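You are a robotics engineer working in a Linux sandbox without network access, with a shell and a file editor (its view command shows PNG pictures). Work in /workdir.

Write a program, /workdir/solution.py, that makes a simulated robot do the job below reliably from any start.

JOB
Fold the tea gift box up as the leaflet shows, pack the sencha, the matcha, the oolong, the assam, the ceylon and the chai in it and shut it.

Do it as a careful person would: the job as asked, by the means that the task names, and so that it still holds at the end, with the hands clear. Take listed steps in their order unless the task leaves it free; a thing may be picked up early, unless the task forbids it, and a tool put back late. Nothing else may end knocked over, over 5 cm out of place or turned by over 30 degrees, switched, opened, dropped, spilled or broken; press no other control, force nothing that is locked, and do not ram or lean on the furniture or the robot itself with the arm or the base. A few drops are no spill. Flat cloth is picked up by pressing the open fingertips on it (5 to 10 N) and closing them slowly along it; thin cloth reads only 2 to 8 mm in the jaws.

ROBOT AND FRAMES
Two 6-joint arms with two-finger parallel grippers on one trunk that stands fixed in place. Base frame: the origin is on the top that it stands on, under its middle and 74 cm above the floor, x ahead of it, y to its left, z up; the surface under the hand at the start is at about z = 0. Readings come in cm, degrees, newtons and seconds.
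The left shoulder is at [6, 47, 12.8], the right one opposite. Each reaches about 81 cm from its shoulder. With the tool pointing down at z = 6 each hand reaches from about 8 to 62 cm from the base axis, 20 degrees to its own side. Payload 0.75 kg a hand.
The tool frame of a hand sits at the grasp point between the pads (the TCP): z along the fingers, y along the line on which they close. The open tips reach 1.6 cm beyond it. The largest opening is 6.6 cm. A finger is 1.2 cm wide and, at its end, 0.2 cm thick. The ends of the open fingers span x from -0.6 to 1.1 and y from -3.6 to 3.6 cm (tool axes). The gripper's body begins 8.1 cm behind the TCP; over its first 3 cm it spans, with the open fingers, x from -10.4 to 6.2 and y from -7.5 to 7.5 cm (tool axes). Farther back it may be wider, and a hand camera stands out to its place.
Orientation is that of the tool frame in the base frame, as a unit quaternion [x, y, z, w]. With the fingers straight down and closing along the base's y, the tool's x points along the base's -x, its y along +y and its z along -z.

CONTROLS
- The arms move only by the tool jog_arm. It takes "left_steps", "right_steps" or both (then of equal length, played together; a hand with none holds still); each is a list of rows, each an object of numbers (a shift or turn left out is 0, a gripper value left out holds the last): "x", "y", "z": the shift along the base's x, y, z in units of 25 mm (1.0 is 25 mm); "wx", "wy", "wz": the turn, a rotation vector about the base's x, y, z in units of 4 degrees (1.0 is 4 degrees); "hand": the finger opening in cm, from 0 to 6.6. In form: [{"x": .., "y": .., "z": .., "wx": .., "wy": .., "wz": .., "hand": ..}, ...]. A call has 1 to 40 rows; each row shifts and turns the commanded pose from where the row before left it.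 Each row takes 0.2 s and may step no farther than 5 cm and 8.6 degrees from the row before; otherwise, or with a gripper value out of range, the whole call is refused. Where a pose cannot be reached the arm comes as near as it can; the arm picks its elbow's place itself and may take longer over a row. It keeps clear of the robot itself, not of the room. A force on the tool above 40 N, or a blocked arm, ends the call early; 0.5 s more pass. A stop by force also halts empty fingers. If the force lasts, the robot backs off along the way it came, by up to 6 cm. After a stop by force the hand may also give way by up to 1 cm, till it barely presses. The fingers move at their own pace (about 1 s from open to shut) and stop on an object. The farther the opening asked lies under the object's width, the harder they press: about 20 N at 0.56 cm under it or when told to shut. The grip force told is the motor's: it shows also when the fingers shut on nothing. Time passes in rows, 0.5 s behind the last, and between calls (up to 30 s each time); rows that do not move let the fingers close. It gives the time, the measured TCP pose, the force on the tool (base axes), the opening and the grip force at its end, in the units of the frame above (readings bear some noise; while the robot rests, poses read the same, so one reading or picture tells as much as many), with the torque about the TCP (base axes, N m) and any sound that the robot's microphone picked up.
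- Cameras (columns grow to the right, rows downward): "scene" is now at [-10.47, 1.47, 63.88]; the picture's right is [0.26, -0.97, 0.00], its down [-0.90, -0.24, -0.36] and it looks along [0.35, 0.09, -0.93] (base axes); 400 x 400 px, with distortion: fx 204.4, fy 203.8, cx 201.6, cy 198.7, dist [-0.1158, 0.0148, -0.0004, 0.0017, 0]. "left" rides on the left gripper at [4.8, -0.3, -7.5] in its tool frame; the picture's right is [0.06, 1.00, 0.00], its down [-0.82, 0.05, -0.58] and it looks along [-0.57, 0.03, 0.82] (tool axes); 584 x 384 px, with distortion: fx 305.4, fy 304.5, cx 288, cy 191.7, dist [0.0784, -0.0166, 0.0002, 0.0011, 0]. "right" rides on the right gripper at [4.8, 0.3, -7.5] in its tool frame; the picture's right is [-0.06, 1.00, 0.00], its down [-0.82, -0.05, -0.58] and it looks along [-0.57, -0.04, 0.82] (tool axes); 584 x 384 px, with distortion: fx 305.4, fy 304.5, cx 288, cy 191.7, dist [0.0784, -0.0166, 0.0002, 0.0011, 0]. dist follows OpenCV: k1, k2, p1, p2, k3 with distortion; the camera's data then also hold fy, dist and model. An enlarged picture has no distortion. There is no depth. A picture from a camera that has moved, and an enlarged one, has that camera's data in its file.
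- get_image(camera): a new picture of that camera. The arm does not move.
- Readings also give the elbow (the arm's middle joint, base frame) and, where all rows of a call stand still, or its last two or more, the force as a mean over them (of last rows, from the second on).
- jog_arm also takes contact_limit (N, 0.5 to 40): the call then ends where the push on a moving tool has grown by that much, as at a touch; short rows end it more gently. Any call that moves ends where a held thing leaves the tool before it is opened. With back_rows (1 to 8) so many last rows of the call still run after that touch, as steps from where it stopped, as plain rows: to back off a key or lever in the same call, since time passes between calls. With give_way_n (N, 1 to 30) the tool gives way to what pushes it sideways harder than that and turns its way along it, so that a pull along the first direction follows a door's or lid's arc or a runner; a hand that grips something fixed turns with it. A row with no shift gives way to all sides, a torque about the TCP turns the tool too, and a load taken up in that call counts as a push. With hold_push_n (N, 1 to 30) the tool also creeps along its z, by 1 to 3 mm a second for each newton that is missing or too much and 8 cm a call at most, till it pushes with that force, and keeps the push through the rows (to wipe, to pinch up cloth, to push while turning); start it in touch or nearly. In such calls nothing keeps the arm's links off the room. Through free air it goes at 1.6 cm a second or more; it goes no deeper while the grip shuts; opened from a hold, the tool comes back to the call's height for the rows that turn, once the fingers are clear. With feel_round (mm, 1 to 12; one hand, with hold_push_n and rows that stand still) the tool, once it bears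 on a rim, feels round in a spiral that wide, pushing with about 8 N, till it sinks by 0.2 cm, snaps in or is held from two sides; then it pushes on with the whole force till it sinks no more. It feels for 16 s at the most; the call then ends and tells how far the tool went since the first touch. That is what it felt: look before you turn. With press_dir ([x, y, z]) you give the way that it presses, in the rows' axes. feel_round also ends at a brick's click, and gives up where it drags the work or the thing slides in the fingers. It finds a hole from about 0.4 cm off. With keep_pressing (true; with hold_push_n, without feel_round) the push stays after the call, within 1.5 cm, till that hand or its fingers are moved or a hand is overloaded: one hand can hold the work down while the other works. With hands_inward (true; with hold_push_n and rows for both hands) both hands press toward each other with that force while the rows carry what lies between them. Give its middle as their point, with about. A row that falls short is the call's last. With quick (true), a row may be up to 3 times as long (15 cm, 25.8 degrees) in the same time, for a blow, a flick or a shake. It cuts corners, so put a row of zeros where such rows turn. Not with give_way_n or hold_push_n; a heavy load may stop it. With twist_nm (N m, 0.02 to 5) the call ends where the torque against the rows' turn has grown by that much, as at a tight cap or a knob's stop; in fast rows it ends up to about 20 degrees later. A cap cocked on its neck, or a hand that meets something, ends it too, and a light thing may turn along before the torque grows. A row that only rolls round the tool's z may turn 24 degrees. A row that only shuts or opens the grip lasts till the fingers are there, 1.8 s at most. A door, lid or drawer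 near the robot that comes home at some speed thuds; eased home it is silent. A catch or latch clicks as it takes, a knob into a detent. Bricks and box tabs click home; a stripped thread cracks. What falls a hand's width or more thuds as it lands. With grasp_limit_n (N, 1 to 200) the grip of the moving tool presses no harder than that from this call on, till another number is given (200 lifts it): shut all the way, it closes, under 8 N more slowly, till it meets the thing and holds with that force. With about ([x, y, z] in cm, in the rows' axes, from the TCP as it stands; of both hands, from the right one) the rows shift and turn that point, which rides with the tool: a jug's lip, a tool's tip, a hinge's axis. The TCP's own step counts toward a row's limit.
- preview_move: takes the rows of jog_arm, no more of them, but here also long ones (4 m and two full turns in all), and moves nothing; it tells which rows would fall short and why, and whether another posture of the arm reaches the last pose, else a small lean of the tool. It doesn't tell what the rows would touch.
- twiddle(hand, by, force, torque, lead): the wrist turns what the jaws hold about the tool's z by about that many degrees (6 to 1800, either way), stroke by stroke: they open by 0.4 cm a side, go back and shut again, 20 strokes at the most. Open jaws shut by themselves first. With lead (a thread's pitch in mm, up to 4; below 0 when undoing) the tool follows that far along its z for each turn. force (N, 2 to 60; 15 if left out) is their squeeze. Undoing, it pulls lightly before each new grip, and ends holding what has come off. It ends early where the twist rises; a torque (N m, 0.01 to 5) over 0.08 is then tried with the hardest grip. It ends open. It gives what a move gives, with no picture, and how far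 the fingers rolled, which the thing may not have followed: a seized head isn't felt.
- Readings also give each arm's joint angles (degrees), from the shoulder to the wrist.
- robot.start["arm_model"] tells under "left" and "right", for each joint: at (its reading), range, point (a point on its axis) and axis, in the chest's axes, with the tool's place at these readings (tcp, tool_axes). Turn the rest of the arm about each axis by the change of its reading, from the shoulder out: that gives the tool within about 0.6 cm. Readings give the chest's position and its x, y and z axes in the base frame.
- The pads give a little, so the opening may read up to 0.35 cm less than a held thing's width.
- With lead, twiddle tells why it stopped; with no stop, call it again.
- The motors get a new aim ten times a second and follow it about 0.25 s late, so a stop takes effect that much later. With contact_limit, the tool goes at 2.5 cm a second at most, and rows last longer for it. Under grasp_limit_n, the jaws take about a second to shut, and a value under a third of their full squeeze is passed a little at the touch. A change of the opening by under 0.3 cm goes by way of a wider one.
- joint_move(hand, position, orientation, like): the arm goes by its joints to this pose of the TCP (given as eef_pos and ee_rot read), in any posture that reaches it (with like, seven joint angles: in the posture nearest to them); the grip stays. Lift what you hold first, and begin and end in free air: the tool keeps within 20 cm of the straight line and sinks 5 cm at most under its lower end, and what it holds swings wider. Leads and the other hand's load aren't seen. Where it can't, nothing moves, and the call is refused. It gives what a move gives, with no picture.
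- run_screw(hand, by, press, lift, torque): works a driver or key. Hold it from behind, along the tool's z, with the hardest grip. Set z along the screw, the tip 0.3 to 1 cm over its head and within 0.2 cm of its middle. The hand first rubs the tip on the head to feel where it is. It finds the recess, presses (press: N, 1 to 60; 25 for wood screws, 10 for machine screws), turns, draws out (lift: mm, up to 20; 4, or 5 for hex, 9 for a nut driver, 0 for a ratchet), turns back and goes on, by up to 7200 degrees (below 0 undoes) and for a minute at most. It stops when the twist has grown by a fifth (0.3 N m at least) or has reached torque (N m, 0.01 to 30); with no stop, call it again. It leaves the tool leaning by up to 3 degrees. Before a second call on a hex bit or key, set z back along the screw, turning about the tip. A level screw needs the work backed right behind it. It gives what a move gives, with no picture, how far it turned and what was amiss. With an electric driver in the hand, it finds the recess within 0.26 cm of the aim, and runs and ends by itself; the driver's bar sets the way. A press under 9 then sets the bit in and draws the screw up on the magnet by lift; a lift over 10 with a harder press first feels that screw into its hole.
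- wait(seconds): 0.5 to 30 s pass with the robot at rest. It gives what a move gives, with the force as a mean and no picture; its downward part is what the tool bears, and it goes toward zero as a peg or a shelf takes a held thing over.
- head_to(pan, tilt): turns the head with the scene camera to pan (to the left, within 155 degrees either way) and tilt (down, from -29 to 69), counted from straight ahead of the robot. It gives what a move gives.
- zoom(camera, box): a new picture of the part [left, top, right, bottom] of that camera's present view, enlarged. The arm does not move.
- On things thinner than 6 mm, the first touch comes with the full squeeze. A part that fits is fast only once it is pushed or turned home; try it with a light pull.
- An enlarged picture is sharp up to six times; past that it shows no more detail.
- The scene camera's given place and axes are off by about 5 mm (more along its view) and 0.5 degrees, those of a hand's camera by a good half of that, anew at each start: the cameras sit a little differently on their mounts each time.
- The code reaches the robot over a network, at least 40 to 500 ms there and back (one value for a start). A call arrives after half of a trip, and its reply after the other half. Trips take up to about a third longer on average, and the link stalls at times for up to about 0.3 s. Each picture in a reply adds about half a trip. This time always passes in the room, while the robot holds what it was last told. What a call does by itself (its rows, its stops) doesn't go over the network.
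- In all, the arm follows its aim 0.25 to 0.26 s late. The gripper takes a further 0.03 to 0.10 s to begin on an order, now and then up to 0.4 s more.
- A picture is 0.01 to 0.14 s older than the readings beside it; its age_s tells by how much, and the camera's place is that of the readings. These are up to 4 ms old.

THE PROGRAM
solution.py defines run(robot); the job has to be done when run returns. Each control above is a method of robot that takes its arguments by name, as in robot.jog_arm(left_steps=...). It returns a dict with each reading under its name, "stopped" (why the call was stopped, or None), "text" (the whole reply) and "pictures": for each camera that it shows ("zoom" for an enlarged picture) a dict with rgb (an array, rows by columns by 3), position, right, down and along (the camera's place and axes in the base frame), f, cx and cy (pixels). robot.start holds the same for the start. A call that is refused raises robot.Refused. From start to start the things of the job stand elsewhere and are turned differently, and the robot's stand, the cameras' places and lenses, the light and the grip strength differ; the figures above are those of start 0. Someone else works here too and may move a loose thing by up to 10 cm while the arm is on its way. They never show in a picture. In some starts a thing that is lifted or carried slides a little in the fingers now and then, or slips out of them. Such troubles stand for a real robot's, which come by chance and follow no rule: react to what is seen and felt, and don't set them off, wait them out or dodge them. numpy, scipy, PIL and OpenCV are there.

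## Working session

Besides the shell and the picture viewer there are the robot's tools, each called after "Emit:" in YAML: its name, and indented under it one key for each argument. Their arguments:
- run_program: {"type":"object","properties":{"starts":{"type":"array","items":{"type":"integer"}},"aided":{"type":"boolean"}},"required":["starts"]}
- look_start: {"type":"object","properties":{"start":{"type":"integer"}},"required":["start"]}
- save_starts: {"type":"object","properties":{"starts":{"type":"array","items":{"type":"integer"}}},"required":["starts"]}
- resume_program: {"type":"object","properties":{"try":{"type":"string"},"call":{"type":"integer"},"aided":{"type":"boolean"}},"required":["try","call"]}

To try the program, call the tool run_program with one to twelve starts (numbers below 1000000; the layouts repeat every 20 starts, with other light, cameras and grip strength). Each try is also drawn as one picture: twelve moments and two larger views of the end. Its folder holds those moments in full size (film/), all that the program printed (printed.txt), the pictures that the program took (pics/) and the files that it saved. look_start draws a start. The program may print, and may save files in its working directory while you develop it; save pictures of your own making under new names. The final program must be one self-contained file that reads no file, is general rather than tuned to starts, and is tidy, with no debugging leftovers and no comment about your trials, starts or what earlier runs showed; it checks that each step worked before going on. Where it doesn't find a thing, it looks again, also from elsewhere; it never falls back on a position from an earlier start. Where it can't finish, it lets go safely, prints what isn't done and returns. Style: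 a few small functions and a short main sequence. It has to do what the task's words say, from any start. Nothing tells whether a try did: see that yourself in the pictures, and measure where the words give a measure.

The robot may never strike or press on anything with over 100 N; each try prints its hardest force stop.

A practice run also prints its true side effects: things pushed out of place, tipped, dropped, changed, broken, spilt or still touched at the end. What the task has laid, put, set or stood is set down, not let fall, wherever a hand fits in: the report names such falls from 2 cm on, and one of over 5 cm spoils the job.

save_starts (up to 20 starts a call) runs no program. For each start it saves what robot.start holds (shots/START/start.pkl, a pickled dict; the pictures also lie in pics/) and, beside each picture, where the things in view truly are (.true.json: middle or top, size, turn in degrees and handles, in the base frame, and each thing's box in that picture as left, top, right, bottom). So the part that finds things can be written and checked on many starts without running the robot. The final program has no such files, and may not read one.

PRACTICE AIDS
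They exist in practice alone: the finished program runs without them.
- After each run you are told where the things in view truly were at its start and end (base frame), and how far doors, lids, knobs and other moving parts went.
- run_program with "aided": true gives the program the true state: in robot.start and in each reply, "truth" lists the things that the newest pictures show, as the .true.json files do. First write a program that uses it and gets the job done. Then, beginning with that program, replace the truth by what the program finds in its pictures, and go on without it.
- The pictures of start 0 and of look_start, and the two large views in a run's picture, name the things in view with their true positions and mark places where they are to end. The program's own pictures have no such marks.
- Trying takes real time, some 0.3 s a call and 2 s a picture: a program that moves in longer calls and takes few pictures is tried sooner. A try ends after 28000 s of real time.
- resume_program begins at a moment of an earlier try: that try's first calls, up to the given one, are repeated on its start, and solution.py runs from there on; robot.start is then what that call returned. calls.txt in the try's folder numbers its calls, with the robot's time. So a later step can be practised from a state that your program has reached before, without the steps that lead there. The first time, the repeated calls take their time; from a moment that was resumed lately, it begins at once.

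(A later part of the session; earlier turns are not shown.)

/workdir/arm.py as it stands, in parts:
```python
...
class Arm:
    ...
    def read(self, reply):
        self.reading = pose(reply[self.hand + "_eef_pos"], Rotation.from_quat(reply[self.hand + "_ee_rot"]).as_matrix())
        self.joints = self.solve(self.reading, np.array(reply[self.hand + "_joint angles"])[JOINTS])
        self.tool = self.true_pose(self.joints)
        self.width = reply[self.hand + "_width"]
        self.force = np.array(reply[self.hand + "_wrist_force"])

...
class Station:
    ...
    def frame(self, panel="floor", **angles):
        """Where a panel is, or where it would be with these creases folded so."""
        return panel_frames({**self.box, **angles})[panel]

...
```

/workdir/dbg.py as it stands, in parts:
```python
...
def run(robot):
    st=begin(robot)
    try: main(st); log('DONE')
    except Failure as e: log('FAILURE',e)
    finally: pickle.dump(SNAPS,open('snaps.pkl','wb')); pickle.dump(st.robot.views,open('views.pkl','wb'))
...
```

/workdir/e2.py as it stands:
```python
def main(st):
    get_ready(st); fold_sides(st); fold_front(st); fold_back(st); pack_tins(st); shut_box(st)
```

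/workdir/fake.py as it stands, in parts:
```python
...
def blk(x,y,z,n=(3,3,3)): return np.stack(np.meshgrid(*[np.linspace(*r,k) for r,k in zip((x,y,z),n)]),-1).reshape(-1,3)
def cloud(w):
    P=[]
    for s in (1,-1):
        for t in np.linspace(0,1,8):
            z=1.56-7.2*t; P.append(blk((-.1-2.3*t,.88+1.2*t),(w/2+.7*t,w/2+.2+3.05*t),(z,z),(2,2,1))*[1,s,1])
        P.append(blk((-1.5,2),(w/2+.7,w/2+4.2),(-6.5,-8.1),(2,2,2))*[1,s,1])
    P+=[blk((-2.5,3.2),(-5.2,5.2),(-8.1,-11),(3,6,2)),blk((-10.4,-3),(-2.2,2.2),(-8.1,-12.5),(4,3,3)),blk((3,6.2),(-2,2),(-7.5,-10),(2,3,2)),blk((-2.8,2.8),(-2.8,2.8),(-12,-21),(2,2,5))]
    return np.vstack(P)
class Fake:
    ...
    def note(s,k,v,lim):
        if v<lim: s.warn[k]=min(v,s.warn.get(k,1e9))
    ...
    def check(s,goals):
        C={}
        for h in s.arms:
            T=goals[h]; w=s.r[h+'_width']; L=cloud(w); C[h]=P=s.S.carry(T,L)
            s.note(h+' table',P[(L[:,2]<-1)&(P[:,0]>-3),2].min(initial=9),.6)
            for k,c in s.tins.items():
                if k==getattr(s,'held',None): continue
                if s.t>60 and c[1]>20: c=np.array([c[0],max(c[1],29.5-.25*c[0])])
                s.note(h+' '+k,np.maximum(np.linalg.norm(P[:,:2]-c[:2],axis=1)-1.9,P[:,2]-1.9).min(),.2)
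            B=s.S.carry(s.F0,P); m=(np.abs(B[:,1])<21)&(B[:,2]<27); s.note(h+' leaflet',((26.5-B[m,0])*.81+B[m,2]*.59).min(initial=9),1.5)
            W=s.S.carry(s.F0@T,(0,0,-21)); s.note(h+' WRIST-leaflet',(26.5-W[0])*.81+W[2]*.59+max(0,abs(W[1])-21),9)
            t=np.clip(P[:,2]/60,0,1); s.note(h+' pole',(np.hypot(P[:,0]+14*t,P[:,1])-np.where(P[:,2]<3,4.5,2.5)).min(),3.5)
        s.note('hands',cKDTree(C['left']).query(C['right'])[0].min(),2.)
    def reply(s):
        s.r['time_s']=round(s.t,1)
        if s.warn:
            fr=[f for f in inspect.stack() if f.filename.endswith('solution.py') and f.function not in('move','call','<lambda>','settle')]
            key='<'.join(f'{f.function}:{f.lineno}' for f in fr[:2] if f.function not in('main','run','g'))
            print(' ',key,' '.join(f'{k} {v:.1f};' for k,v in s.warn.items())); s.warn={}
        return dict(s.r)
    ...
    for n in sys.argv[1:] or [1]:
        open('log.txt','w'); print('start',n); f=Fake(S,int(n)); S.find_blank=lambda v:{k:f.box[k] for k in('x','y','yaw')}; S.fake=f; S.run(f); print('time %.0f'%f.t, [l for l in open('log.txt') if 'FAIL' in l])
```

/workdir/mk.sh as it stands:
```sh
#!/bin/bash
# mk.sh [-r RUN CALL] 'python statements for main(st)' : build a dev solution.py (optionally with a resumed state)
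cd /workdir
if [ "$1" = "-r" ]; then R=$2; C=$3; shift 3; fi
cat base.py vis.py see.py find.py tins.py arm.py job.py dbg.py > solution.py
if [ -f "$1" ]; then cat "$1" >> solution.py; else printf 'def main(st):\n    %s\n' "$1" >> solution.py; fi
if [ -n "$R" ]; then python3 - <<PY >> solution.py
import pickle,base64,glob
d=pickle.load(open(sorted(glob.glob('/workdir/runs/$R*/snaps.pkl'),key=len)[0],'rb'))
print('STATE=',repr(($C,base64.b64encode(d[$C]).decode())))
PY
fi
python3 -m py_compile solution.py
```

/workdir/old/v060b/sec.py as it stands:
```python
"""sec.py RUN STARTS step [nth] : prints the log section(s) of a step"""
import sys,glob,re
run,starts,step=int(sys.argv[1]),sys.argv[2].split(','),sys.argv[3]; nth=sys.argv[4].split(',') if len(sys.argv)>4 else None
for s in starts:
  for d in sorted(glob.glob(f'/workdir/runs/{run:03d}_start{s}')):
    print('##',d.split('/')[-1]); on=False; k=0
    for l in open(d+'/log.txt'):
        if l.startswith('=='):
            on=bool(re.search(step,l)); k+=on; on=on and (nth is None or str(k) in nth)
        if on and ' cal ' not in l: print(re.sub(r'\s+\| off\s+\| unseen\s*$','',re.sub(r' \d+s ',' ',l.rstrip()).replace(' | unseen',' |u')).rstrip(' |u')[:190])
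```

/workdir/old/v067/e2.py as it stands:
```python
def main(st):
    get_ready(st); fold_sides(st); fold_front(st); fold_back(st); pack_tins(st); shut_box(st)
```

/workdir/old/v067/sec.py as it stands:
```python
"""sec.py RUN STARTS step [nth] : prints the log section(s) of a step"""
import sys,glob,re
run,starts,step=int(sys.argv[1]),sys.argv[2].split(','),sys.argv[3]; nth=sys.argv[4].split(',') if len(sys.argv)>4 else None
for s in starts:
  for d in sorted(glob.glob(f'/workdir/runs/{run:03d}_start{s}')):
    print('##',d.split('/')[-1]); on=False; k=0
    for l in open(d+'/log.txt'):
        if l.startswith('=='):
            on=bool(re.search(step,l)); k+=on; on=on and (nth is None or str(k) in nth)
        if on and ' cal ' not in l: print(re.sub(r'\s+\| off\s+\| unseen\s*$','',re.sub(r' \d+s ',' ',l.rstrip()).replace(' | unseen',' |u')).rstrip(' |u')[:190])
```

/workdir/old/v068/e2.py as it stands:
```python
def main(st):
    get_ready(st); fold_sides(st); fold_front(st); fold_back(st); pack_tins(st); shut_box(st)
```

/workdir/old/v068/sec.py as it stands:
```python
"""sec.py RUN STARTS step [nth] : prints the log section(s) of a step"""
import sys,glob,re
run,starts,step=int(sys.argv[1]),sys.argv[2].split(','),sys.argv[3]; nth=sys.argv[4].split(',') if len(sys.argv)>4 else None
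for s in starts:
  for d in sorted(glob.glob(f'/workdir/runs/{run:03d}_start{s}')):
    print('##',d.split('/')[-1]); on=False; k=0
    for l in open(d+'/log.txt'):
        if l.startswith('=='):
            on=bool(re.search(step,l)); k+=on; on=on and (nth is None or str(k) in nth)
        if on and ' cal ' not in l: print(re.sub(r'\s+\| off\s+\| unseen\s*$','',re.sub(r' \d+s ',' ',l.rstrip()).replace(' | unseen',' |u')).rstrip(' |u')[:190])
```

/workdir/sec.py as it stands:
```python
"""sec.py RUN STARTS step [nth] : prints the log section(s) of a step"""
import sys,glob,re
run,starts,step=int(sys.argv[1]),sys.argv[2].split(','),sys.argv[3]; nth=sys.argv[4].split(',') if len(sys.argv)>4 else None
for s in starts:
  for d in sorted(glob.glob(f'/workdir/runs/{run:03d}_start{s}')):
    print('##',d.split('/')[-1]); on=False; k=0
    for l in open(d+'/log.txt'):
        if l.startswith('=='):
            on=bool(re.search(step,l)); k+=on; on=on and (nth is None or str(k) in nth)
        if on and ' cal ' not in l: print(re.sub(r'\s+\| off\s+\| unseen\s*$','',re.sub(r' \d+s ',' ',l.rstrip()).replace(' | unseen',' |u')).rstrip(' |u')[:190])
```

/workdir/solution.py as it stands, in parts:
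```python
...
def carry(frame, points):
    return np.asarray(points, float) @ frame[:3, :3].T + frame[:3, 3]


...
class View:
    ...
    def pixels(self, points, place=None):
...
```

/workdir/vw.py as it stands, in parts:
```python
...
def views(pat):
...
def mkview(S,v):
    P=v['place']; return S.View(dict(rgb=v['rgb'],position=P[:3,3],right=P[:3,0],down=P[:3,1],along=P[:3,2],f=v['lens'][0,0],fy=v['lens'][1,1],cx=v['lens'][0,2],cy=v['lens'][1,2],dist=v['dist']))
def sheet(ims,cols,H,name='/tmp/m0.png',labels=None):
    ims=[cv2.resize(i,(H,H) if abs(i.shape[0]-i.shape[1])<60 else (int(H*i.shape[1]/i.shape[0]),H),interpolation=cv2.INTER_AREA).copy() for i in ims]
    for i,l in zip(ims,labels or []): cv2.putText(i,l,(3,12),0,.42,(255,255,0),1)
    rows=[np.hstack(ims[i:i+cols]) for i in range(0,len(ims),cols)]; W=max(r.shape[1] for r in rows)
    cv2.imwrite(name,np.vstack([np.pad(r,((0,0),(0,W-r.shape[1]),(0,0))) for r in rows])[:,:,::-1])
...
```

```bash
cd /workdir; cut -c1-170 runs/072_start13/log.txt; python3 sec.py 070 8,18,14,16 'shut_lid|press_lid' 1 | cut -c1-180
```

```text
== sweep_back_ear right #123
#124 336s  l -0.3,3.1,0.4 e -0.3,0.1,0.1 F -0,2,28 | r 7.3,-11.7,5.3 e 0.1,-0.3,0.1 F 0,0,2 | x=14.9 y=15.9 yaw=-14 LS=89 RBE=-4 inner=91 front=89 rim=88 LBE=2 RS=90
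#125 337s  r 7.3,-11.7,5.2 e 0.1,-0.3,0.0 F -0,1,2 | 
#126 338s  r 7.2,-11.6,5.2 e 0.0,-0.2,-0.0 F 0,0,3 | 
#127 340s . l -0.3,3.1,0.4 e -0.3,0.1,0.1 F -1,1,27 | r 8.1,-11.3,2.2 e 0.3,-0.1,0.0 F 0,-7,-0 | 
#128 342s . l -0.3,3.0,0.4 e -0.3,0.0,0.1 F -1,2,27 | r 9.1,-10.5,2.2 e 0.2,-0.2,-0.0 F -1,-6,-0 | RW=10
#129 343s . l -0.3,3.0,0.4 e -0.3,0.0,0.1 F -1,2,27 | r 9.8,-9.0,2.2 e 0.3,-0.2,-0.0 F 0,-8,-0 | 
#130 344s . l -0.3,3.0,0.4 e -0.3,0.0,0.1 F -1,0,26 | r 9.8,-7.4,2.1 e 0.5,-0.3,-0.1 F -1,-10,0 | RBE=18
#131 345s . l -0.3,3.0,0.4 e -0.3,0.0,0.1 F -0,1,26 | r 9.4,-6.4,2.1 e 0.5,-0.2,-0.1 F -1,-11,0 | RBE=37
#132 346s . l -0.3,3.0,0.4 e -0.3,0.0,0.1 F -1,1,26 | r 8.8,-5.6,2.2 e 0.8,-0.4,-0.2 F -1,-11,-0 | RBE=58
#133 348s . l -0.3,3.0,0.4 e -0.3,0.0,0.1 F -1,1,27 | r 7.4,-5.2,2.5 e 0.9,-0.3,-0.3 F 0,-10,-1 | RBE=90
#134 349s . l -0.3,3.0,0.4 e -0.3,0.0,0.1 F -1,1,27 | r 6.3,-5.4,2.3 e 1.1,-0.3,-0.8 F 2,12,-1 | RBE=117
#135 350s . l -0.3,3.0,0.4 e -0.3,0.0,0.1 F -1,0,26 | r 6.3,-5.7,2.5 e 2.2,-0.1,-0.8 F 4,16,-0 | RS=89
#136 353s . l -0.6,2.8,0.4 e -0.6,-0.2,0.1 F -1,-2,24 | r 5.7,-6.6,2.6 e 2.4,0.1,-0.8 F 4,18,-3 | x=14.4 y=15.7 yaw=-17 RBE=119
#137 355s . l -0.6,2.8,0.4 e -0.6,-0.2,0.1 F -2,-2,24 | r 5.1,-5.9,3.2 e 1.0,-0.2,-0.1 F 1,-10,-0 | RBE=120
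#138 356s . l -0.6,2.8,0.4 e -0.6,-0.2,0.1 F -2,-0,25 | r 5.3,-5.5,6.9 e 0.7,-0.2,-0.8 F 0,2,-3 | RBE=69
#139 360s  l 5.0,20.6,12.2 e 0.0,0.2,0.2 F -1,-0,-4 | r 19.3,-35.9,12.7 e 0.1,-0.1,0.7 F 3,5,-0 | y=16.1
#140 look q0.79  | off x=0.1 y=-0.1 | unseen RBE=70
== sweep_back_ear left #140
#141 366s  r -0.1,-3.1,0.4 e -0.1,-0.1,0.1 F -1,8,18 | l 7.0,11.4,5.0 e -0.2,-0.0,-0.2 F 0,1,3 | y=15.8 RFE=90
#142 367s  l 6.9,11.4,5.0 e -0.2,-0.0,-0.2 F 0,1,2 | 
#143 368s  l 6.9,11.4,4.9 e -0.3,-0.0,-0.3 F -2,0,2 | 
#144 370s . l 7.8,11.2,2.2 e -0.1,-0.1,0.0 F -5,1,0 | r -0.1,-3.2,0.4 e -0.1,-0.2,0.1 F -1,6,18 | 
#145 371s . l 8.9,10.4,2.1 e -0.0,0.1,-0.1 F -3,1,0 | r -0.1,-3.2,0.4 e -0.1,-0.2,0.1 F -1,6,18 | 
#146 372s . l 9.5,8.9,2.1 e -0.0,0.1,-0.1 F -5,2,0 | r -0.1,-3.2,0.4 e -0.1,-0.2,0.1 F -1,5,18 | 
#147 373s . l 9.4,7.1,2.1 e 0.1,-0.0,-0.1 F -4,3,3 | r -0.1,-3.2,0.4 e -0.1,-0.2,0.1 F -1,6,19 | LBE=24
#148 375s . l 9.1,6.2,2.1 e 0.2,0.0,-0.1 F -4,2,1 | r -0.1,-3.2,0.4 e -0.1,-0.2,0.1 F -1,4,19 | LBE=45
#149 376s . l 8.1,5.4,2.3 e 0.1,0.1,-0.2 F 6,-3,-3 | r -0.1,-3.2,0.4 e -0.1,-0.2,0.1 F -0,5,19 | LBE=74
#150 377s . l 6.6,5.0,2.6 e 0.1,0.1,-0.2 F 6,-4,-1 | r -0.1,-3.2,0.4 e -0.1,-0.2,0.1 F -0,4,19 | LBE=104
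#151 378s . l 5.3,5.1,3.1 e 0.1,0.0,-0.0 F 7,-4,-2 | r -0.1,-3.2,0.4 e -0.1,-0.2,0.1 F -1,4,18 | LBE=134
#152 380s . l 4.3,5.6,3.3 e 0.2,-0.0,0.0 F 6,-3,-0 | r -0.1,-3.2,0.4 e -0.1,-0.2,0.1 F -0,5,18 | LBE=157
#153 383s . l 3.5,6.4,3.6 e 0.2,-0.4,0.2 F 6,-8,-1 | r -0.1,-3.2,0.4 e -0.1,-0.2,0.1 F -1,6,18 | yaw=-16 LBE=172
#154 384s . l 4.1,5.5,3.4 e -0.0,-0.2,0.1 F -3,2,2 | r -0.1,-3.2,0.4 e -0.1,-0.2,0.1 F -1,5,19 | LBE=155
#155 386s . l 4.7,5.4,7.7 e 0.1,0.1,0.0 F 1,-1,-4 | r -0.1,-3.2,0.4 e -0.1,-0.2,0.1 F -1,4,18 | LBE=97
#156 389s  l 4.7,20.9,12.3 e 0.2,0.4,0.3 F 2,-1,-3 | r 21.4,-35.3,12.8 e 0.3,-0.3,0.8 F 3,5,-0 | y=15.2
#157 look q0.79  | off  | unseen 
DONE
## 070_start8
== shut_lid right #247
#248  l -5.7,3.7,6.5 e 0.1,0.2,0.2 F 0,2,2 | r 17.9,-10.1,1.3 e 0.1,-0.1,0.5 F 2,1,1
#249  r 17.8,-10.2,1.0 e 0.0,-0.2,0.2 F -2,-3,1
#250  r 17.7,-10.3,0.8 e -0.1,-0.3,-0.0 F -3,-4,2
#251  l -5.7,3.7,6.3 e 0.1,0.2,0.0 F 1,4,2
#252  l -5.8,3.5,6.3 e 0.0,0.0,-0.0 F 1,1,2
#253  l -6.0,3.4,5.1 e -0.2,-0.1,-0.0 F -0,-3,11
#254  r 0.6,-6.3,9.7 e 0.6,-0.3,0.1 F 0,-6,2 | x=13.0 y=9.6 yaw=-1 lid=55
#255  r 5.5,-1.6,5.7 e 0.7,-0.1,0.4 F -2,-8,3 w6.0 | yaw=-2 back=91 lid=51 flap=57
#256 astride l -5.9,3.5,5.1 e -0.1,-0.0,-0.1 F -0,-1,14 | r 5.5,-1.6,5.7 e 0.7,-0.1,0.4 F -2,-8,3 w6.0
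#257  l -10.1,4.1,10.3 e -0.1,-0.2,0.3 F -1,-1,-5
#258  l -3.0,3.1,12.5 e 0.2,-0.4,0.6 F 0,-1,2 w6.0
#259  l -3.0,3.1,12.3 e 0.2,-0.4,0.4 F 1,-0,2 w6.0
#260  l -3.1,3.3,12.0 e 0.1,-0.2,0.1 F 0,1,1 w6.0
#261  l -4.9,3.4,9.0 e -0.1,-0.1,0.3 F 0,0,5 w6.0 | yaw=-1 lid=63
#262 before flap l -4.9,3.4,9.0 e -0.1,-0.1,0.3 F 0,0,5 w6.0 | r 5.4,-1.5,5.7 e 0.7,-0.0,0.5 F -1,-4,1 w5.9
#263  l -3.5,3.4,8.4 e -0.6,-0.1,0.2 F -2,1,3 w2.6 | x=13.2 yaw=-6 flap=86 back=85 lid=73
#264 look q0.34 RBE=92 | off x=-0.3 yaw=-1
#265  l -3.3,3.2,8.4 e -0.4,-0.3,0.2 F -3,-5,-1 w2.6 | y=9.4 yaw=-9 RBE=90
#266  l -3.3,3.3,8.4 e -0.3,-0.2,0.1 F -2,-3,-2 w2.6 | x=13.4 yaw=-10
#267  l -3.1,3.3,8.4 e -0.2,-0.2,0.2 F -2,-1,1 w2.6 | yaw=-11
#268 squeezed l -3.1,3.3,8.4 e -0.2,-0.2,0.2 F -2,-1,1 w2.6 | r 5.8,-1.7,5.6 e 1.1,-0.0,0.4 F 0,-3,1 w6.0
#269  l -3.3,3.4,7.2 e 0.4,-0.1,1.0 F -2,6,14 w2.7 | x=13.6 yaw=-14 flap=88 lid=78
#270  l -3.3,3.4,7.2 e 0.4,-0.1,1.0 F -3,6,19 w2.7
#271  l -3.3,3.3,7.2 e 0.4,-0.2,1.0 F -1,8,22 w2.7
#272 lowered l -3.3,3.3,7.2 e 0.4,-0.2,1.0 F -1,8,22 w2.7 | r 5.8,-1.7,5.6 e 1.1,-0.0,0.3 F 0,-3,1 w6.0
  STOP stopped in row 6 (left hand): the force on the tool passed its limit at 54 N (the readings are from after the stop); the commanded pose is now the mea
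#273  l -4.3,2.5,7.5 e 0.0,0.0,0.0 F 1,-0,2 w5.2 | y=9.1 rim=92 inner=87
!! shut_lid right: a move was stopped
## 070_start18
== shut_lid right #261
#262  l -5.7,3.7,6.5 e 0.1,0.2,0.2 F 0,2,2 | r 18.2,-9.5,1.8 e 0.4,0.5,1.0 F -1,1,4
#263  r 17.9,-9.6,1.4 e 0.1,0.4,0.6 F -2,-1,3
#264  r 17.9,-9.6,1.4 e 0.1,0.4,0.6 F -0,1,4
#265  l -5.7,3.5,6.5 e 0.1,-0.0,0.2 F -1,-1,3
#266  l -5.7,3.5,6.4 e 0.1,-0.0,0.1 F -1,-2,0
#267  l -5.7,3.7,5.1 e 0.1,0.2,-0.0 F 0,-2,11
#268  r 0.9,-6.3,9.4 e 0.9,-0.3,-0.3 F 2,-8,-0 | x=12.4 y=10.5 yaw=-3 lid=55
#269  r 5.5,-1.7,5.4 e 0.7,-0.2,0.2 F -4,-8,2 w5.9 | back=91 lid=52 flap=56
#270 astride l -5.7,3.7,5.1 e 0.1,0.2,-0.0 F -1,-1,13 | r 5.5,-1.7,5.4 e 0.7,-0.2,0.2 F -4,-8,2 w5.9
#271  l -10.2,4.2,10.2 e -0.1,-0.0,0.3 F 1,-1,-4 | lid=51
#272  l -2.8,3.4,12.5 e 0.3,-0.1,0.6 F 0,-0,2 w6.0
#273  l -2.9,3.5,12.1 e 0.3,-0.0,0.2 F 1,1,3 w6.0 | x=12.2
#274  l -3.0,3.4,12.0 e 0.2,-0.1,0.1 F 0,-1,2 w6.0
#275  l -4.9,3.4,9.0 e -0.1,-0.1,0.3 F 1,-0,4 w6.0 | lid=62
#276 before flap l -4.9,3.4,9.0 e -0.1,-0.1,0.3 F 1,-0,4 w6.0 | r 5.5,-1.7,5.5 e 0.7,-0.2,0.2 F -2,-5,2 w5.9
#277  l -3.4,3.4,8.5 e -0.5,-0.1,0.3 F -1,1,3 w2.4 | x=12.7 y=10.3 yaw=-8 flap=85 back=86 lid=73
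#278 look q0.40  | off x=-0.2
#279  l -3.3,3.1,8.5 e -0.3,-0.4,0.3 F -4,-4,-0 w2.6 | x=12.9 yaw=-12 flap=87 RBE=89 LBE=90
#280  l -3.1,3.3,8.4 e -0.2,-0.2,0.1 F -4,-5,0 w2.6 | yaw=-14
#281  l -3.0,3.4,8.4 e -0.1,-0.1,0.1 F -2,0,-0 w2.6
#282 squeezed l -3.0,3.4,8.4 e -0.1,-0.1,0.1 F -2,0,-0 w2.6 | r 5.8,-1.6,5.3 e 1.2,-0.2,0.1 F 0,-4,1 w5.9
#283  l -3.2,3.3,7.1 e 0.5,-0.2,0.9 F -1,7,13 w2.7 | x=13.1 yaw=-16 flap=89 lid=78
#284  l -3.2,3.3,7.1 e 0.5,-0.2,0.9 F -1,9,15 w2.8
#285  l -3.2,3.3,7.0 e 0.5,-0.2,0.8 F -0,10,19 w2.8
#286 lowered l -3.2,3.3,7.0 e 0.5,-0.2,0.8 F -0,10,19 w2.8 | r 5.9,-1.6,5.3 e 1.3,-0.2,0.1 F 0,-3,1 w5.9
  STOP stopped in row 6 (left hand): the force on the tool passed its limit at 48 N (the readings are from after the stop); the commanded pose is now the mea
#287  l -4.3,2.4,7.5 e 0.0,0.0,0.0 F 0,-1,3 w5.2 | y=10.0 rim=92 inner=87
!! shut_lid right: a move was stopped
## 070_start14
== shut_lid right #256
#257  l -5.7,3.5,6.5 e 0.1,-0.0,0.2 F 0,1,2 | r 18.4,-9.6,2.1 e 0.6,0.4,1.3 F 2,0,2
#258  r 18.3,-9.6,1.8 e 0.5,0.4,1.0 F 2,1,2
#259  r 18.2,-9.8,1.4 e 0.4,0.2,0.6 F 1,0,2
#260  l -5.7,3.5,6.4 e 0.1,-0.0,0.1 F 0,3,2
#261  l -5.9,3.5,5.0 e -0.1,-0.0,-0.1 F -1,1,15
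#262  r 0.6,-6.3,9.7 e 0.6,-0.3,0.0 F 2,-7,0 | x=12.8 y=9.5 yaw=-2 flap=63 lid=55
#263  r 5.5,-1.6,5.8 e 0.7,-0.1,0.5 F -2,-8,3 w6.0 | lid=49 back=91 flap=54
#264 astride l -5.8,3.5,5.0 e -0.0,-0.0,-0.1 F -1,-1,14 | r 5.5,-1.6,5.8 e 0.7,-0.1,0.5 F -2,-8,3 w6.0
#265  l -10.2,4.2,10.0 e -0.2,-0.1,0.1 F 1,-1,-4
#266  l -3.0,3.1,12.4 e 0.2,-0.4,0.6 F -1,0,3 w6.0
#267  l -2.9,3.1,12.2 e 0.3,-0.4,0.3 F 1,-1,4 w6.0
#268  l -3.1,3.3,11.9 e 0.1,-0.2,-0.0 F 2,-2,2 w6.0
#269  l -5.0,3.3,9.1 e -0.1,-0.2,0.4 F 1,-0,5 w6.0 | x=12.4 y=9.7 yaw=-1 lid=61
#270 before flap l -5.0,3.3,9.1 e -0.1,-0.2,0.4 F 1,-0,5 w6.0 | r 5.3,-1.5,5.8 e 0.5,-0.0,0.5 F -2,-3,2 w5.9
#271  l -3.5,3.3,8.6 e -0.6,-0.2,0.3 F -3,0,4 w2.5 | x=12.9 yaw=-5 flap=91 back=85 lid=72
#272 look q0.38  | off yaw=-1
#273  l -3.4,3.2,8.6 e -0.4,-0.3,0.4 F -5,-4,1 w2.5 | x=13.1 yaw=-8 RBE=90
#274  l -3.2,3.3,8.6 e -0.2,-0.2,0.3 F -4,-2,0 w2.5 | yaw=-10 flap=94
#275  l -3.1,3.4,8.6 e -0.2,-0.1,0.4 F -3,3,3 w2.5
#276 squeezed l -3.1,3.4,8.6 e -0.2,-0.1,0.4 F -3,3,3 w2.5 | r 5.6,-1.9,5.7 e 1.1,-0.1,0.4 F 1,-3,2 w5.9
#277  l -3.4,3.5,6.2 e 0.3,-0.0,0.0 F -1,-2,-0 w2.5 | x=13.4 y=9.5 yaw=-12 flap=92 lid=82
#278  l -3.4,3.5,6.2 e 0.3,-0.0,0.0 F 0,-4,-2 w2.5
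#279  l -3.6,3.5,6.2 e 0.1,0.0,0.0 F -0,-4,-2 w2.5 | x=13.2 yaw=-13
#280 lowered l -3.6,3.5,6.2 e 0.1,0.0,0.0 F -0,-4,-2 w2.5 | r 5.5,-1.9,5.6 e 1.0,-0.1,0.4 F -1,-3,2 w5.9
#281  l -5.5,3.8,5.3 e -0.1,0.3,-0.3 F -0,3,-1 w5.2 | x=12.9 y=9.7 yaw=-12 back=88 flap=90 lid=90
#282 released l -5.5,3.8,5.3 e -0.1,0.3,-0.3 F -0,3,-1 w5.2 | r 5.0,-1.8,5.6 e 0.5,-0.0,0.4 F -1,-3,1 w5.9
#283  l -5.8,3.8,4.3 e -0.3,0.3,-0.4 F 0,2,9 w5.2 | back=89 flap=86 RBE=92 lid=94
#284 pressed l -5.8,3.8,4.3 e -0.3,0.3,-0.4 F 0,2,9 w5.2 | r 5.0,-1.8,5.6 e 0.5,-0.0,0.3 F -1,-1,1 w5.9
#285  r 5.8,-2.1,8.7 e 0.3,-0.3,-0.5 F -0,1,-4 w5.9
#286  l -5.6,3.8,8.4 e -0.1,0.3,-0.3 F -1,-1,-4 w5.2 | yaw=-13 back=87 RBE=90
#287  l 8.3,25.7,12.0 e -0.3,0.1,0.0 F -4,-0,-2 w5.2 | r 14.8,-32.4,12.6 e 0.3,-0.3,0.6 F 4,4,-0 w5.9 | LBE=90
#288 look q0.81  | off x=0.2
## 070_start16
== shut_lid right #251
#252  l -5.8,3.8,6.1 e -0.0,0.3,-0.2 F 1,3,1 | r 17.9,-10.2,0.4 e 0.1,-0.2,-0.4 F 1,-0,2
#253  r 17.8,-10.1,0.4 e 0.0,-0.1,-0.4 F 0,-1,0
#254  r 17.6,-10.3,0.2 e -0.2,-0.3,-0.6 F -2,-2,0
#255  l -5.8,3.7,6.1 e -0.0,0.2,-0.2 F -1,4,-1
#256  l -5.9,3.5,6.1 e -0.1,0.0,-0.2 F -1,0,-0
#257  l -6.1,3.5,5.0 e -0.3,0.0,-0.1 F -2,-1,12
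#258  r 0.4,-5.8,9.7 e 0.4,0.2,0.0 F 0,-8,-0 | x=12.8 y=10.3 yaw=-3 lid=55
#259  r 5.4,-1.5,5.4 e 0.6,-0.0,0.2 F -2,-8,2 w6.0 | back=91 lid=53
#260 astride l -6.2,3.5,4.9 e -0.4,-0.0,-0.2 F -1,-0,10 | r 5.4,-1.5,5.4 e 0.6,-0.0,0.2 F -2,-8,2 w6.0
#261  l -10.4,4.0,10.3 e -0.3,-0.2,0.3 F 0,-1,-5
#262  l -2.8,3.2,12.8 e 0.4,-0.3,0.9 F -0,-1,4 w6.0
#263  l -2.8,3.2,12.5 e 0.4,-0.3,0.6 F -0,0,2 w6.0
#264  l -2.9,3.2,12.3 e 0.2,-0.3,0.4 F -0,-0,2 w6.0
#265  l -4.9,3.5,9.0 e -0.0,-0.0,0.3 F 1,-0,5 w6.0 | lid=62
#266 before flap l -4.9,3.5,9.0 e -0.0,-0.0,0.3 F 1,-0,5 w6.0 | r 5.3,-1.5,5.4 e 0.6,0.0,0.2 F -2,-4,2 w5.9
#267  l -3.3,3.4,8.5 e -0.3,-0.1,0.3 F -2,0,3 w2.5 | yaw=-7 flap=100 back=84 RBE=91 lid=71
#268 look q0.47  | off
#269  l -3.2,3.3,8.5 e -0.3,-0.2,0.2 F -3,-5,0 w2.5 | x=13.1 yaw=-11 RBE=89
#270  l -3.0,3.4,8.4 e -0.1,-0.1,0.1 F -4,-3,-1 w2.5 | yaw=-12
#271 squeezed l -3.0,3.4,8.4 e -0.1,-0.1,0.1 F -4,-3,-1 w2.5 | r 5.4,-1.8,5.3 e 0.9,-0.0,0.1 F 1,-5,2 w5.9
#272  l -3.6,3.4,6.3 e 0.1,-0.1,0.1 F -1,1,-3 w2.5 | x=13.3 yaw=-13 flap=92 back=86 lid=82
#273 lowered l -3.6,3.4,6.3 e 0.1,-0.1,0.1 F -1,1,-3 w2.5 | r 5.4,-1.8,5.3 e 0.9,-0.0,0.1 F -0,-3,1 w5.9
#274  l -5.2,3.6,5.5 e 0.3,0.1,-0.1 F -0,3,1 w5.2 | x=13.0 y=10.5 back=88 lid=87
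#275 released l -5.2,3.6,5.5 e 0.3,0.1,-0.1 F -0,3,1 w5.2 | r 5.0,-1.8,5.3 e 0.5,0.0,0.1 F 1,-3,1 w5.9
#276  l -5.5,3.7,4.3 e 0.0,0.2,-0.4 F -0,-1,6 w5.2 | back=90 flap=87 RBE=91 lid=94
#277 pressed l -5.5,3.7,4.3 e 0.0,0.2,-0.4 F -0,-1,6 w5.2 | r 5.0,-1.8,5.3 e 0.5,0.0,0.0 F -1,-2,1 w5.9
#278  r 5.7,-2.0,8.3 e 0.2,-0.2,-0.9 F 1,2,-4 w5.9
#279  l -5.3,3.7,8.6 e 0.2,0.2,-0.1 F 0,-1,-4 w5.2 | back=87
#280  l 7.9,26.0,12.0 e -0.0,0.5,0.0 F -4,-1,-2 w5.2 | r 15.9,-32.1,12.9 e 0.4,-0.1,0.9 F 3,5,0 w5.9 | LBE=90
#281 look q0.76  | off x=0.1 yaw=1 lid=-2 back=2
```

```bash
cd /workdir; cat > /tmp/a.py <<'E'
import sys; sys.path.insert(0,'/workdir')
from vw import *
import solution as S
V=[v for v in views('071_start13') if v['n'] in (136,142)]
ims=[]
for v in V:
    im=(255*np.clip(v['rgb']/np.percentile(v['rgb'],99),0,1)**.5).astype(np.uint8); k=900/im.shape[0]
    im=cv2.resize(im,None,fx=k,fy=k,interpolation=cv2.INTER_CUBIC); view=mkview(S,v)
    for h,(T,w) in v['tools'].items():
        for Y,col in((5.2,(255,0,0)),(7.5,(0,255,0))):
            for z in (-8.1,-11):
                P=view.pixels(S.carry(T,[(-2.5,-Y,z),(3.2,-Y,z),(3.2,Y,z),(-2.5,Y,z)]))
                cv2.polylines(im,[np.rint(P*k).astype(np.int32)],True,col,1)
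    ims.append(im)
sheet(ims,2,900)
E
python3 /tmp/a.py
```

```text
(no output)
```

View /tmp/m0.png

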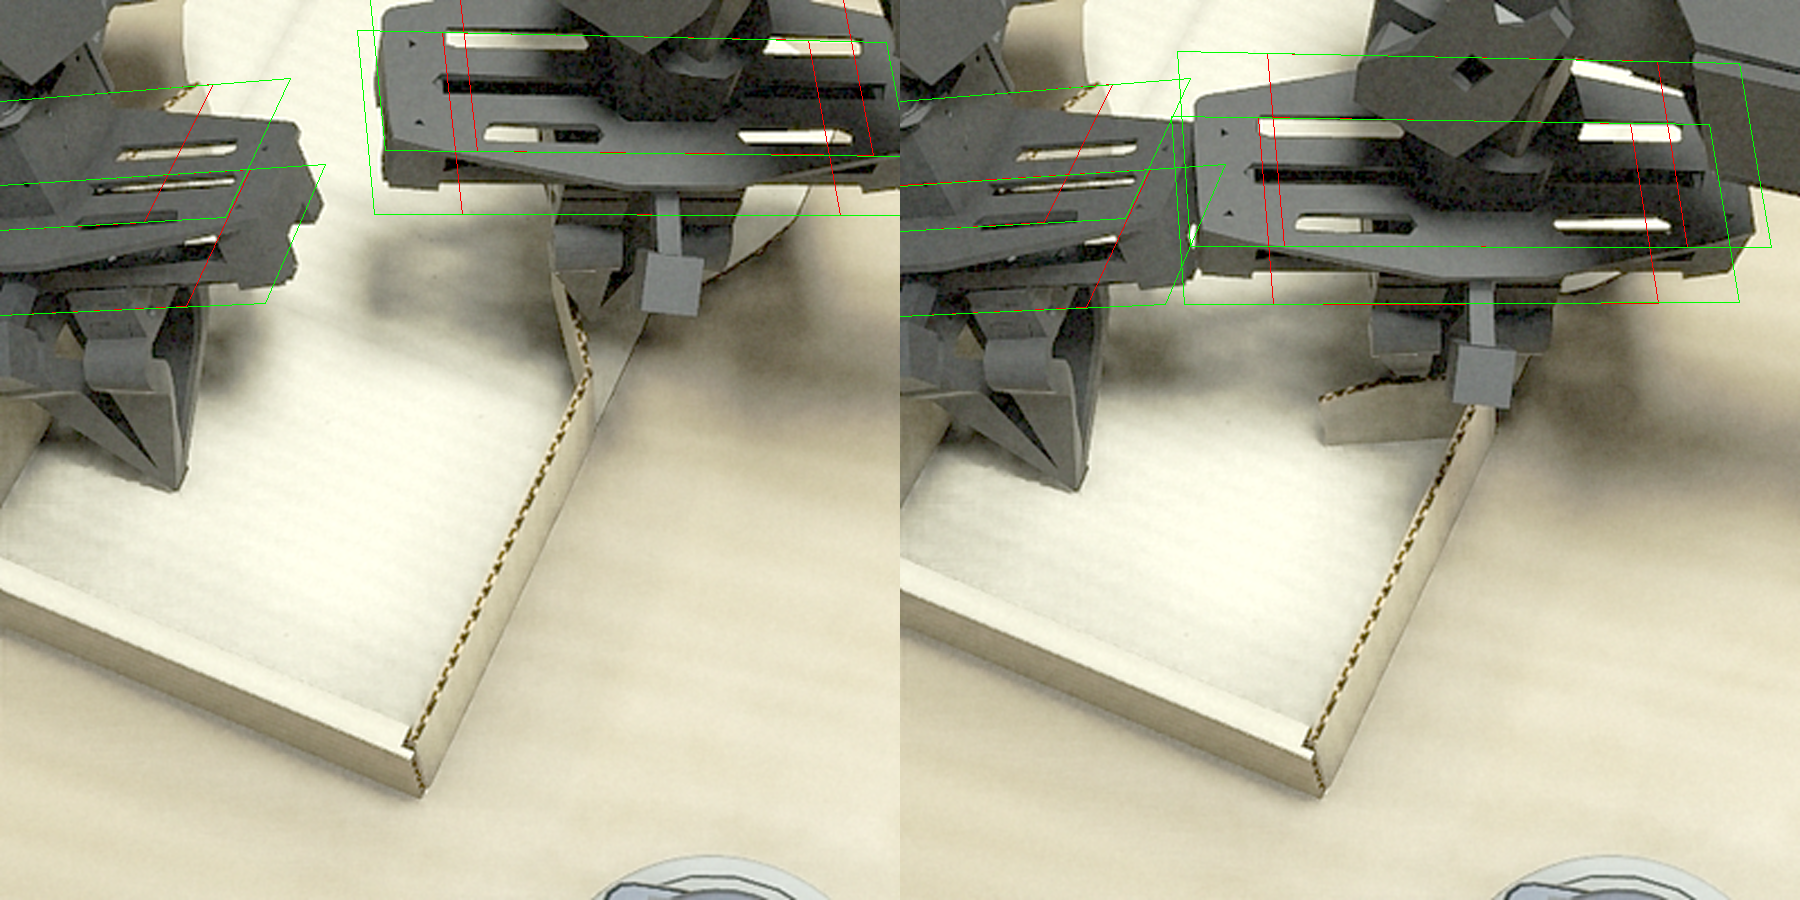

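```bash
cd /workdir; python3 - <<'E'
s=open('fake.py').read()
s=s.replace("P+=[blk((-2.5,3.2),(-5.2,5.2),(-8.1,-11),(3,6,2)),","P+=[blk((-2.5,3.2),(-4,4),(-8.1,-11),(3,5,2)),blk((-1.8,2.2),(-7.5,7.5),(-8.1,-10.9),(5,13,4)),")
s=s.replace("[0].min(),2.)","[0].min(),2.2)")
open('fake.py','w').write(s)
E
./mk.sh e2.py; python3 fake.py 15 4 | grep -E "hands|pole|leaflet|table|start|time"
```

```text
start 15
  straighten_ear:932 left jump -30.7; hands 1.0;
  fold_over:863<fold_side:947 hands 0.6;
  fold_over:864<fold_side:947 hands 0.6;
  fold_over:863<fold_side:947 hands 0.6;
  fold_over:864<fold_side:947 hands 0.6;
  fold_front_ear:988 right pole 3.0;
  pinch:821<fold_front_ear:990 right pole 2.1;
  pinch:822<fold_front_ear:990 right pole 2.1;
  fold_front_ear:992 right pole 1.9;
  hold_down:792<fold_front_ear:986 hands 0.2;
  hold_down:795<fold_front_ear:986 hands 0.2;
  fold_front_ear:988 hands 1.0;
  sweep_back_ear:1007 hands 0.1;
  sweep_back_ear:1007 hands 0.1;
  hold_down:792<fold_flap:1142 hands 1.9;
  fold_over:863<fold_flap:1143 hands 0.6;
  fold_over:864<fold_flap:1143 hands 1.3;
  fold_over:863<fold_wing:1157 hands 0.9;
  fold_over:864<fold_wing:1157 hands 0.5;
  fold_over:863<fold_wing:1157 hands 0.9;
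  fold_over:864<fold_wing:1157 hands 0.5;
time 620 []
start 4
  straighten_ear:932 hands 1.0;
  fold_over:863<fold_side:947 hands 0.5;
  fold_over:864<fold_side:947 hands 0.6;
  fold_over:863<fold_side:947 hands 0.6;
  fold_over:864<fold_side:947 hands 0.6;
  fold_front_ear:992 right pole 3.2;
  hold_down:792<fold_front_ear:986 hands 0.2;
  hold_down:795<fold_front_ear:986 hands 0.2;
  fold_front_ear:988 hands 1.0;
  sweep_back_ear:1007 hands 0.1;
  sweep_back_ear:1007 hands 0.1;
  hold_down:792<fold_flap:1142 hands 1.9;
  fold_over:863<fold_flap:1143 hands 0.6;
  fold_over:864<fold_flap:1143 hands 1.3;
  fold_over:863<fold_wing:1157 hands 0.9;
  fold_over:864<fold_wing:1157 hands 0.5;
  fold_over:863<fold_wing:1157 hands 0.9;
  fold_over:864<fold_wing:1157 hands 0.5;
  pick_tin:1322 right pole 3.3;
  pick_tin:1328 right pole 2.9;
  pick_tin:1329 right pole 2.9;
  set_tin_down:1339 right pole 3.1;
  bring_lid_over:1185<shut_lid:1201 left jump -25.5; right leaflet 1.0;
  bring_lid_over:1188<shut_lid:1201 right leaflet 1.0;
  bring_lid_over:1189<shut_lid:1201 right leaflet 1.1;
time 620 []
```

```bash
cd /workdir; python3 - <<'E'
s=open('fake.py').read()
s=s.replace("""        s.note('hands',cKDTree(C['left']).query(C['right'])[0].min(),2.2)
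""","""        d,i=cKDTree(C['left']).query(C['right']); j=d.argmin(); s.note('hands',d[j],2.2)
        if s.warn.get('hands')==d[j]:
            B=np.linalg.inv(s.st.frame()); f=lambda v:','.join(f'{x:.1f}' for x in v)
            s.where=f" [L part {f(cloud(s.r['left_width'])[i[j]])} at {f(s.S.carry(B,C['left'][i[j]]))} tip {f(s.S.carry(B@goals['left'],s.S.TIP))} | R part {f(cloud(s.r['right_width'])[j])} at {f(s.S.carry(B,C['right'][j]))} tip {f(s.S.carry(B@goals['right'],s.S.TIP))}]"
""")
s=s.replace("for k,v in s.warn.items())); s.warn={}","for k,v in s.warn.items()),s.where if 'hands' in s.warn else ''); s.warn={}")
s=s.replace("S.fake=f; S.run(f)","S.fake=f; b0=globals().setdefault('b0',S.begin); S.begin=lambda r:(setattr(f,'st',b0(r)),f.st)[1]; S.run(f)")
open('fake.py','w').write(s)
E
python3 fake.py 4 | grep -E "hands|start|time"
```

```text
start 4
  straighten_ear:932 hands 1.0;  [L part 2.2,-7.5,-8.1 at 7.4,1.5,12.9 tip 9.2,8.3,2.7 | R part 1.2,7.5,-9.0 at 7.5,0.8,12.2 tip 3.5,-2.6,0.3]
  fold_over:863<fold_side:947 hands 0.5;  [L part -10.4,-2.2,-8.1 at 10.2,0.0,12.9 tip 0.2,4.5,3.2 | R part -0.8,7.5,-10.9 at 9.8,-0.3,13.3 tip 3.5,-2.6,0.3]
  fold_over:864<fold_side:947 hands 0.6;  [L part -10.4,-2.2,-8.1 at 10.3,-0.0,13.4 tip 0.5,4.5,3.6 | R part -0.8,7.5,-10.9 at 9.8,-0.3,13.3 tip 3.5,-2.6,0.3]
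  fold_over:863<fold_side:947 hands 0.6;  [L part -0.8,-7.5,-10.9 at 9.8,0.3,13.3 tip 3.5,2.6,0.3 | R part -10.4,2.2,-8.1 at 10.2,-0.0,13.0 tip 0.2,-4.5,3.2]
  fold_over:864<fold_side:947 hands 0.6;  [L part -0.8,-7.5,-10.9 at 9.8,0.3,13.3 tip 3.5,2.6,0.3 | R part -10.4,2.2,-8.1 at 10.3,0.0,13.4 tip 0.5,-4.5,3.6]
  hold_down:792<fold_front_ear:986 hands 0.2;  [L part 2.2,-7.5,-8.1 at 16.8,0.1,11.7 tip 14.0,4.0,0.3 | R part 2.2,7.5,-8.1 at 16.8,-0.1,11.7 tip 14.0,-4.0,0.3]
  hold_down:795<fold_front_ear:986 hands 0.2;  [L part 2.2,-7.5,-8.1 at 16.8,0.1,11.7 tip 14.0,4.0,0.3 | R part 2.2,7.5,-8.1 at 16.8,-0.1,11.7 tip 14.0,-4.0,0.3]
  fold_front_ear:988 hands 1.0;  [L part 2.2,-7.5,-8.1 at 16.8,0.1,13.6 tip 14.0,4.0,2.2 | R part 2.2,7.5,-10.0 at 17.3,-0.8,13.4 tip 14.0,-4.0,0.3]
  sweep_back_ear:1007 hands 0.1;  [L part 2.2,-7.5,-10.9 at 3.5,0.1,14.2 tip -0.0,3.0,0.3 | R part -0.8,7.5,-8.1 at 3.5,0.1,14.1 tip 5.2,-5.1,3.1]
  sweep_back_ear:1007 hands 0.1;  [L part -0.8,-7.5,-8.1 at 3.5,-0.1,14.1 tip 5.2,5.1,3.1 | R part 2.2,7.5,-10.9 at 3.5,-0.1,14.2 tip 0.0,-3.0,0.3]
  hold_down:792<fold_flap:1142 hands 1.9;  [L part -10.4,-2.2,-8.1 at 18.7,-2.4,14.4 tip 23.1,4.0,2.0 | R part 0.2,7.5,-8.1 at 18.7,-4.3,14.2 tip 12.6,-6.2,3.7]
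  fold_over:863<fold_flap:1143 hands 0.6;  [L part -10.4,-2.2,-8.1 at 20.5,-6.8,12.5 tip 20.1,4.0,2.6 | R part -0.8,6.2,-10.9 at 20.0,-6.9,12.1 tip 12.6,-6.2,0.3]
  fold_over:864<fold_flap:1143 hands 1.3;  [L part -10.4,-2.2,-8.1 at 21.0,-6.8,13.1 tip 20.3,4.0,3.3 | R part -0.8,7.5,-10.9 at 20.5,-5.8,12.6 tip 12.6,-6.2,0.3]
  fold_over:863<fold_wing:1157 hands 0.9;  [L part 2.2,-7.5,-8.1 at 17.8,-0.9,11.7 tip 15.0,3.0,0.3 | R part -2.4,4.8,-5.6 at 17.4,-1.4,11.0 tip 16.0,-4.5,2.6]
  fold_over:864<fold_wing:1157 hands 0.5;  [L part 2.2,-7.5,-8.1 at 17.8,-0.9,11.7 tip 15.0,3.0,0.3 | R part -2.4,4.8,-5.6 at 17.8,-1.4,11.6 tip 16.5,-4.6,3.2]
  fold_over:863<fold_wing:1157 hands 0.9;  [L part -2.4,-4.8,-5.6 at 17.4,1.4,11.0 tip 16.0,4.5,2.6 | R part 2.2,7.5,-8.1 at 17.8,0.9,11.7 tip 15.0,-3.0,0.3]
  fold_over:864<fold_wing:1157 hands 0.5;  [L part -2.4,-4.8,-5.6 at 17.8,1.4,11.6 tip 16.5,4.6,3.2 | R part 2.2,7.5,-8.1 at 17.8,0.9,11.7 tip 15.0,-3.0,0.3]
time 620 []
```

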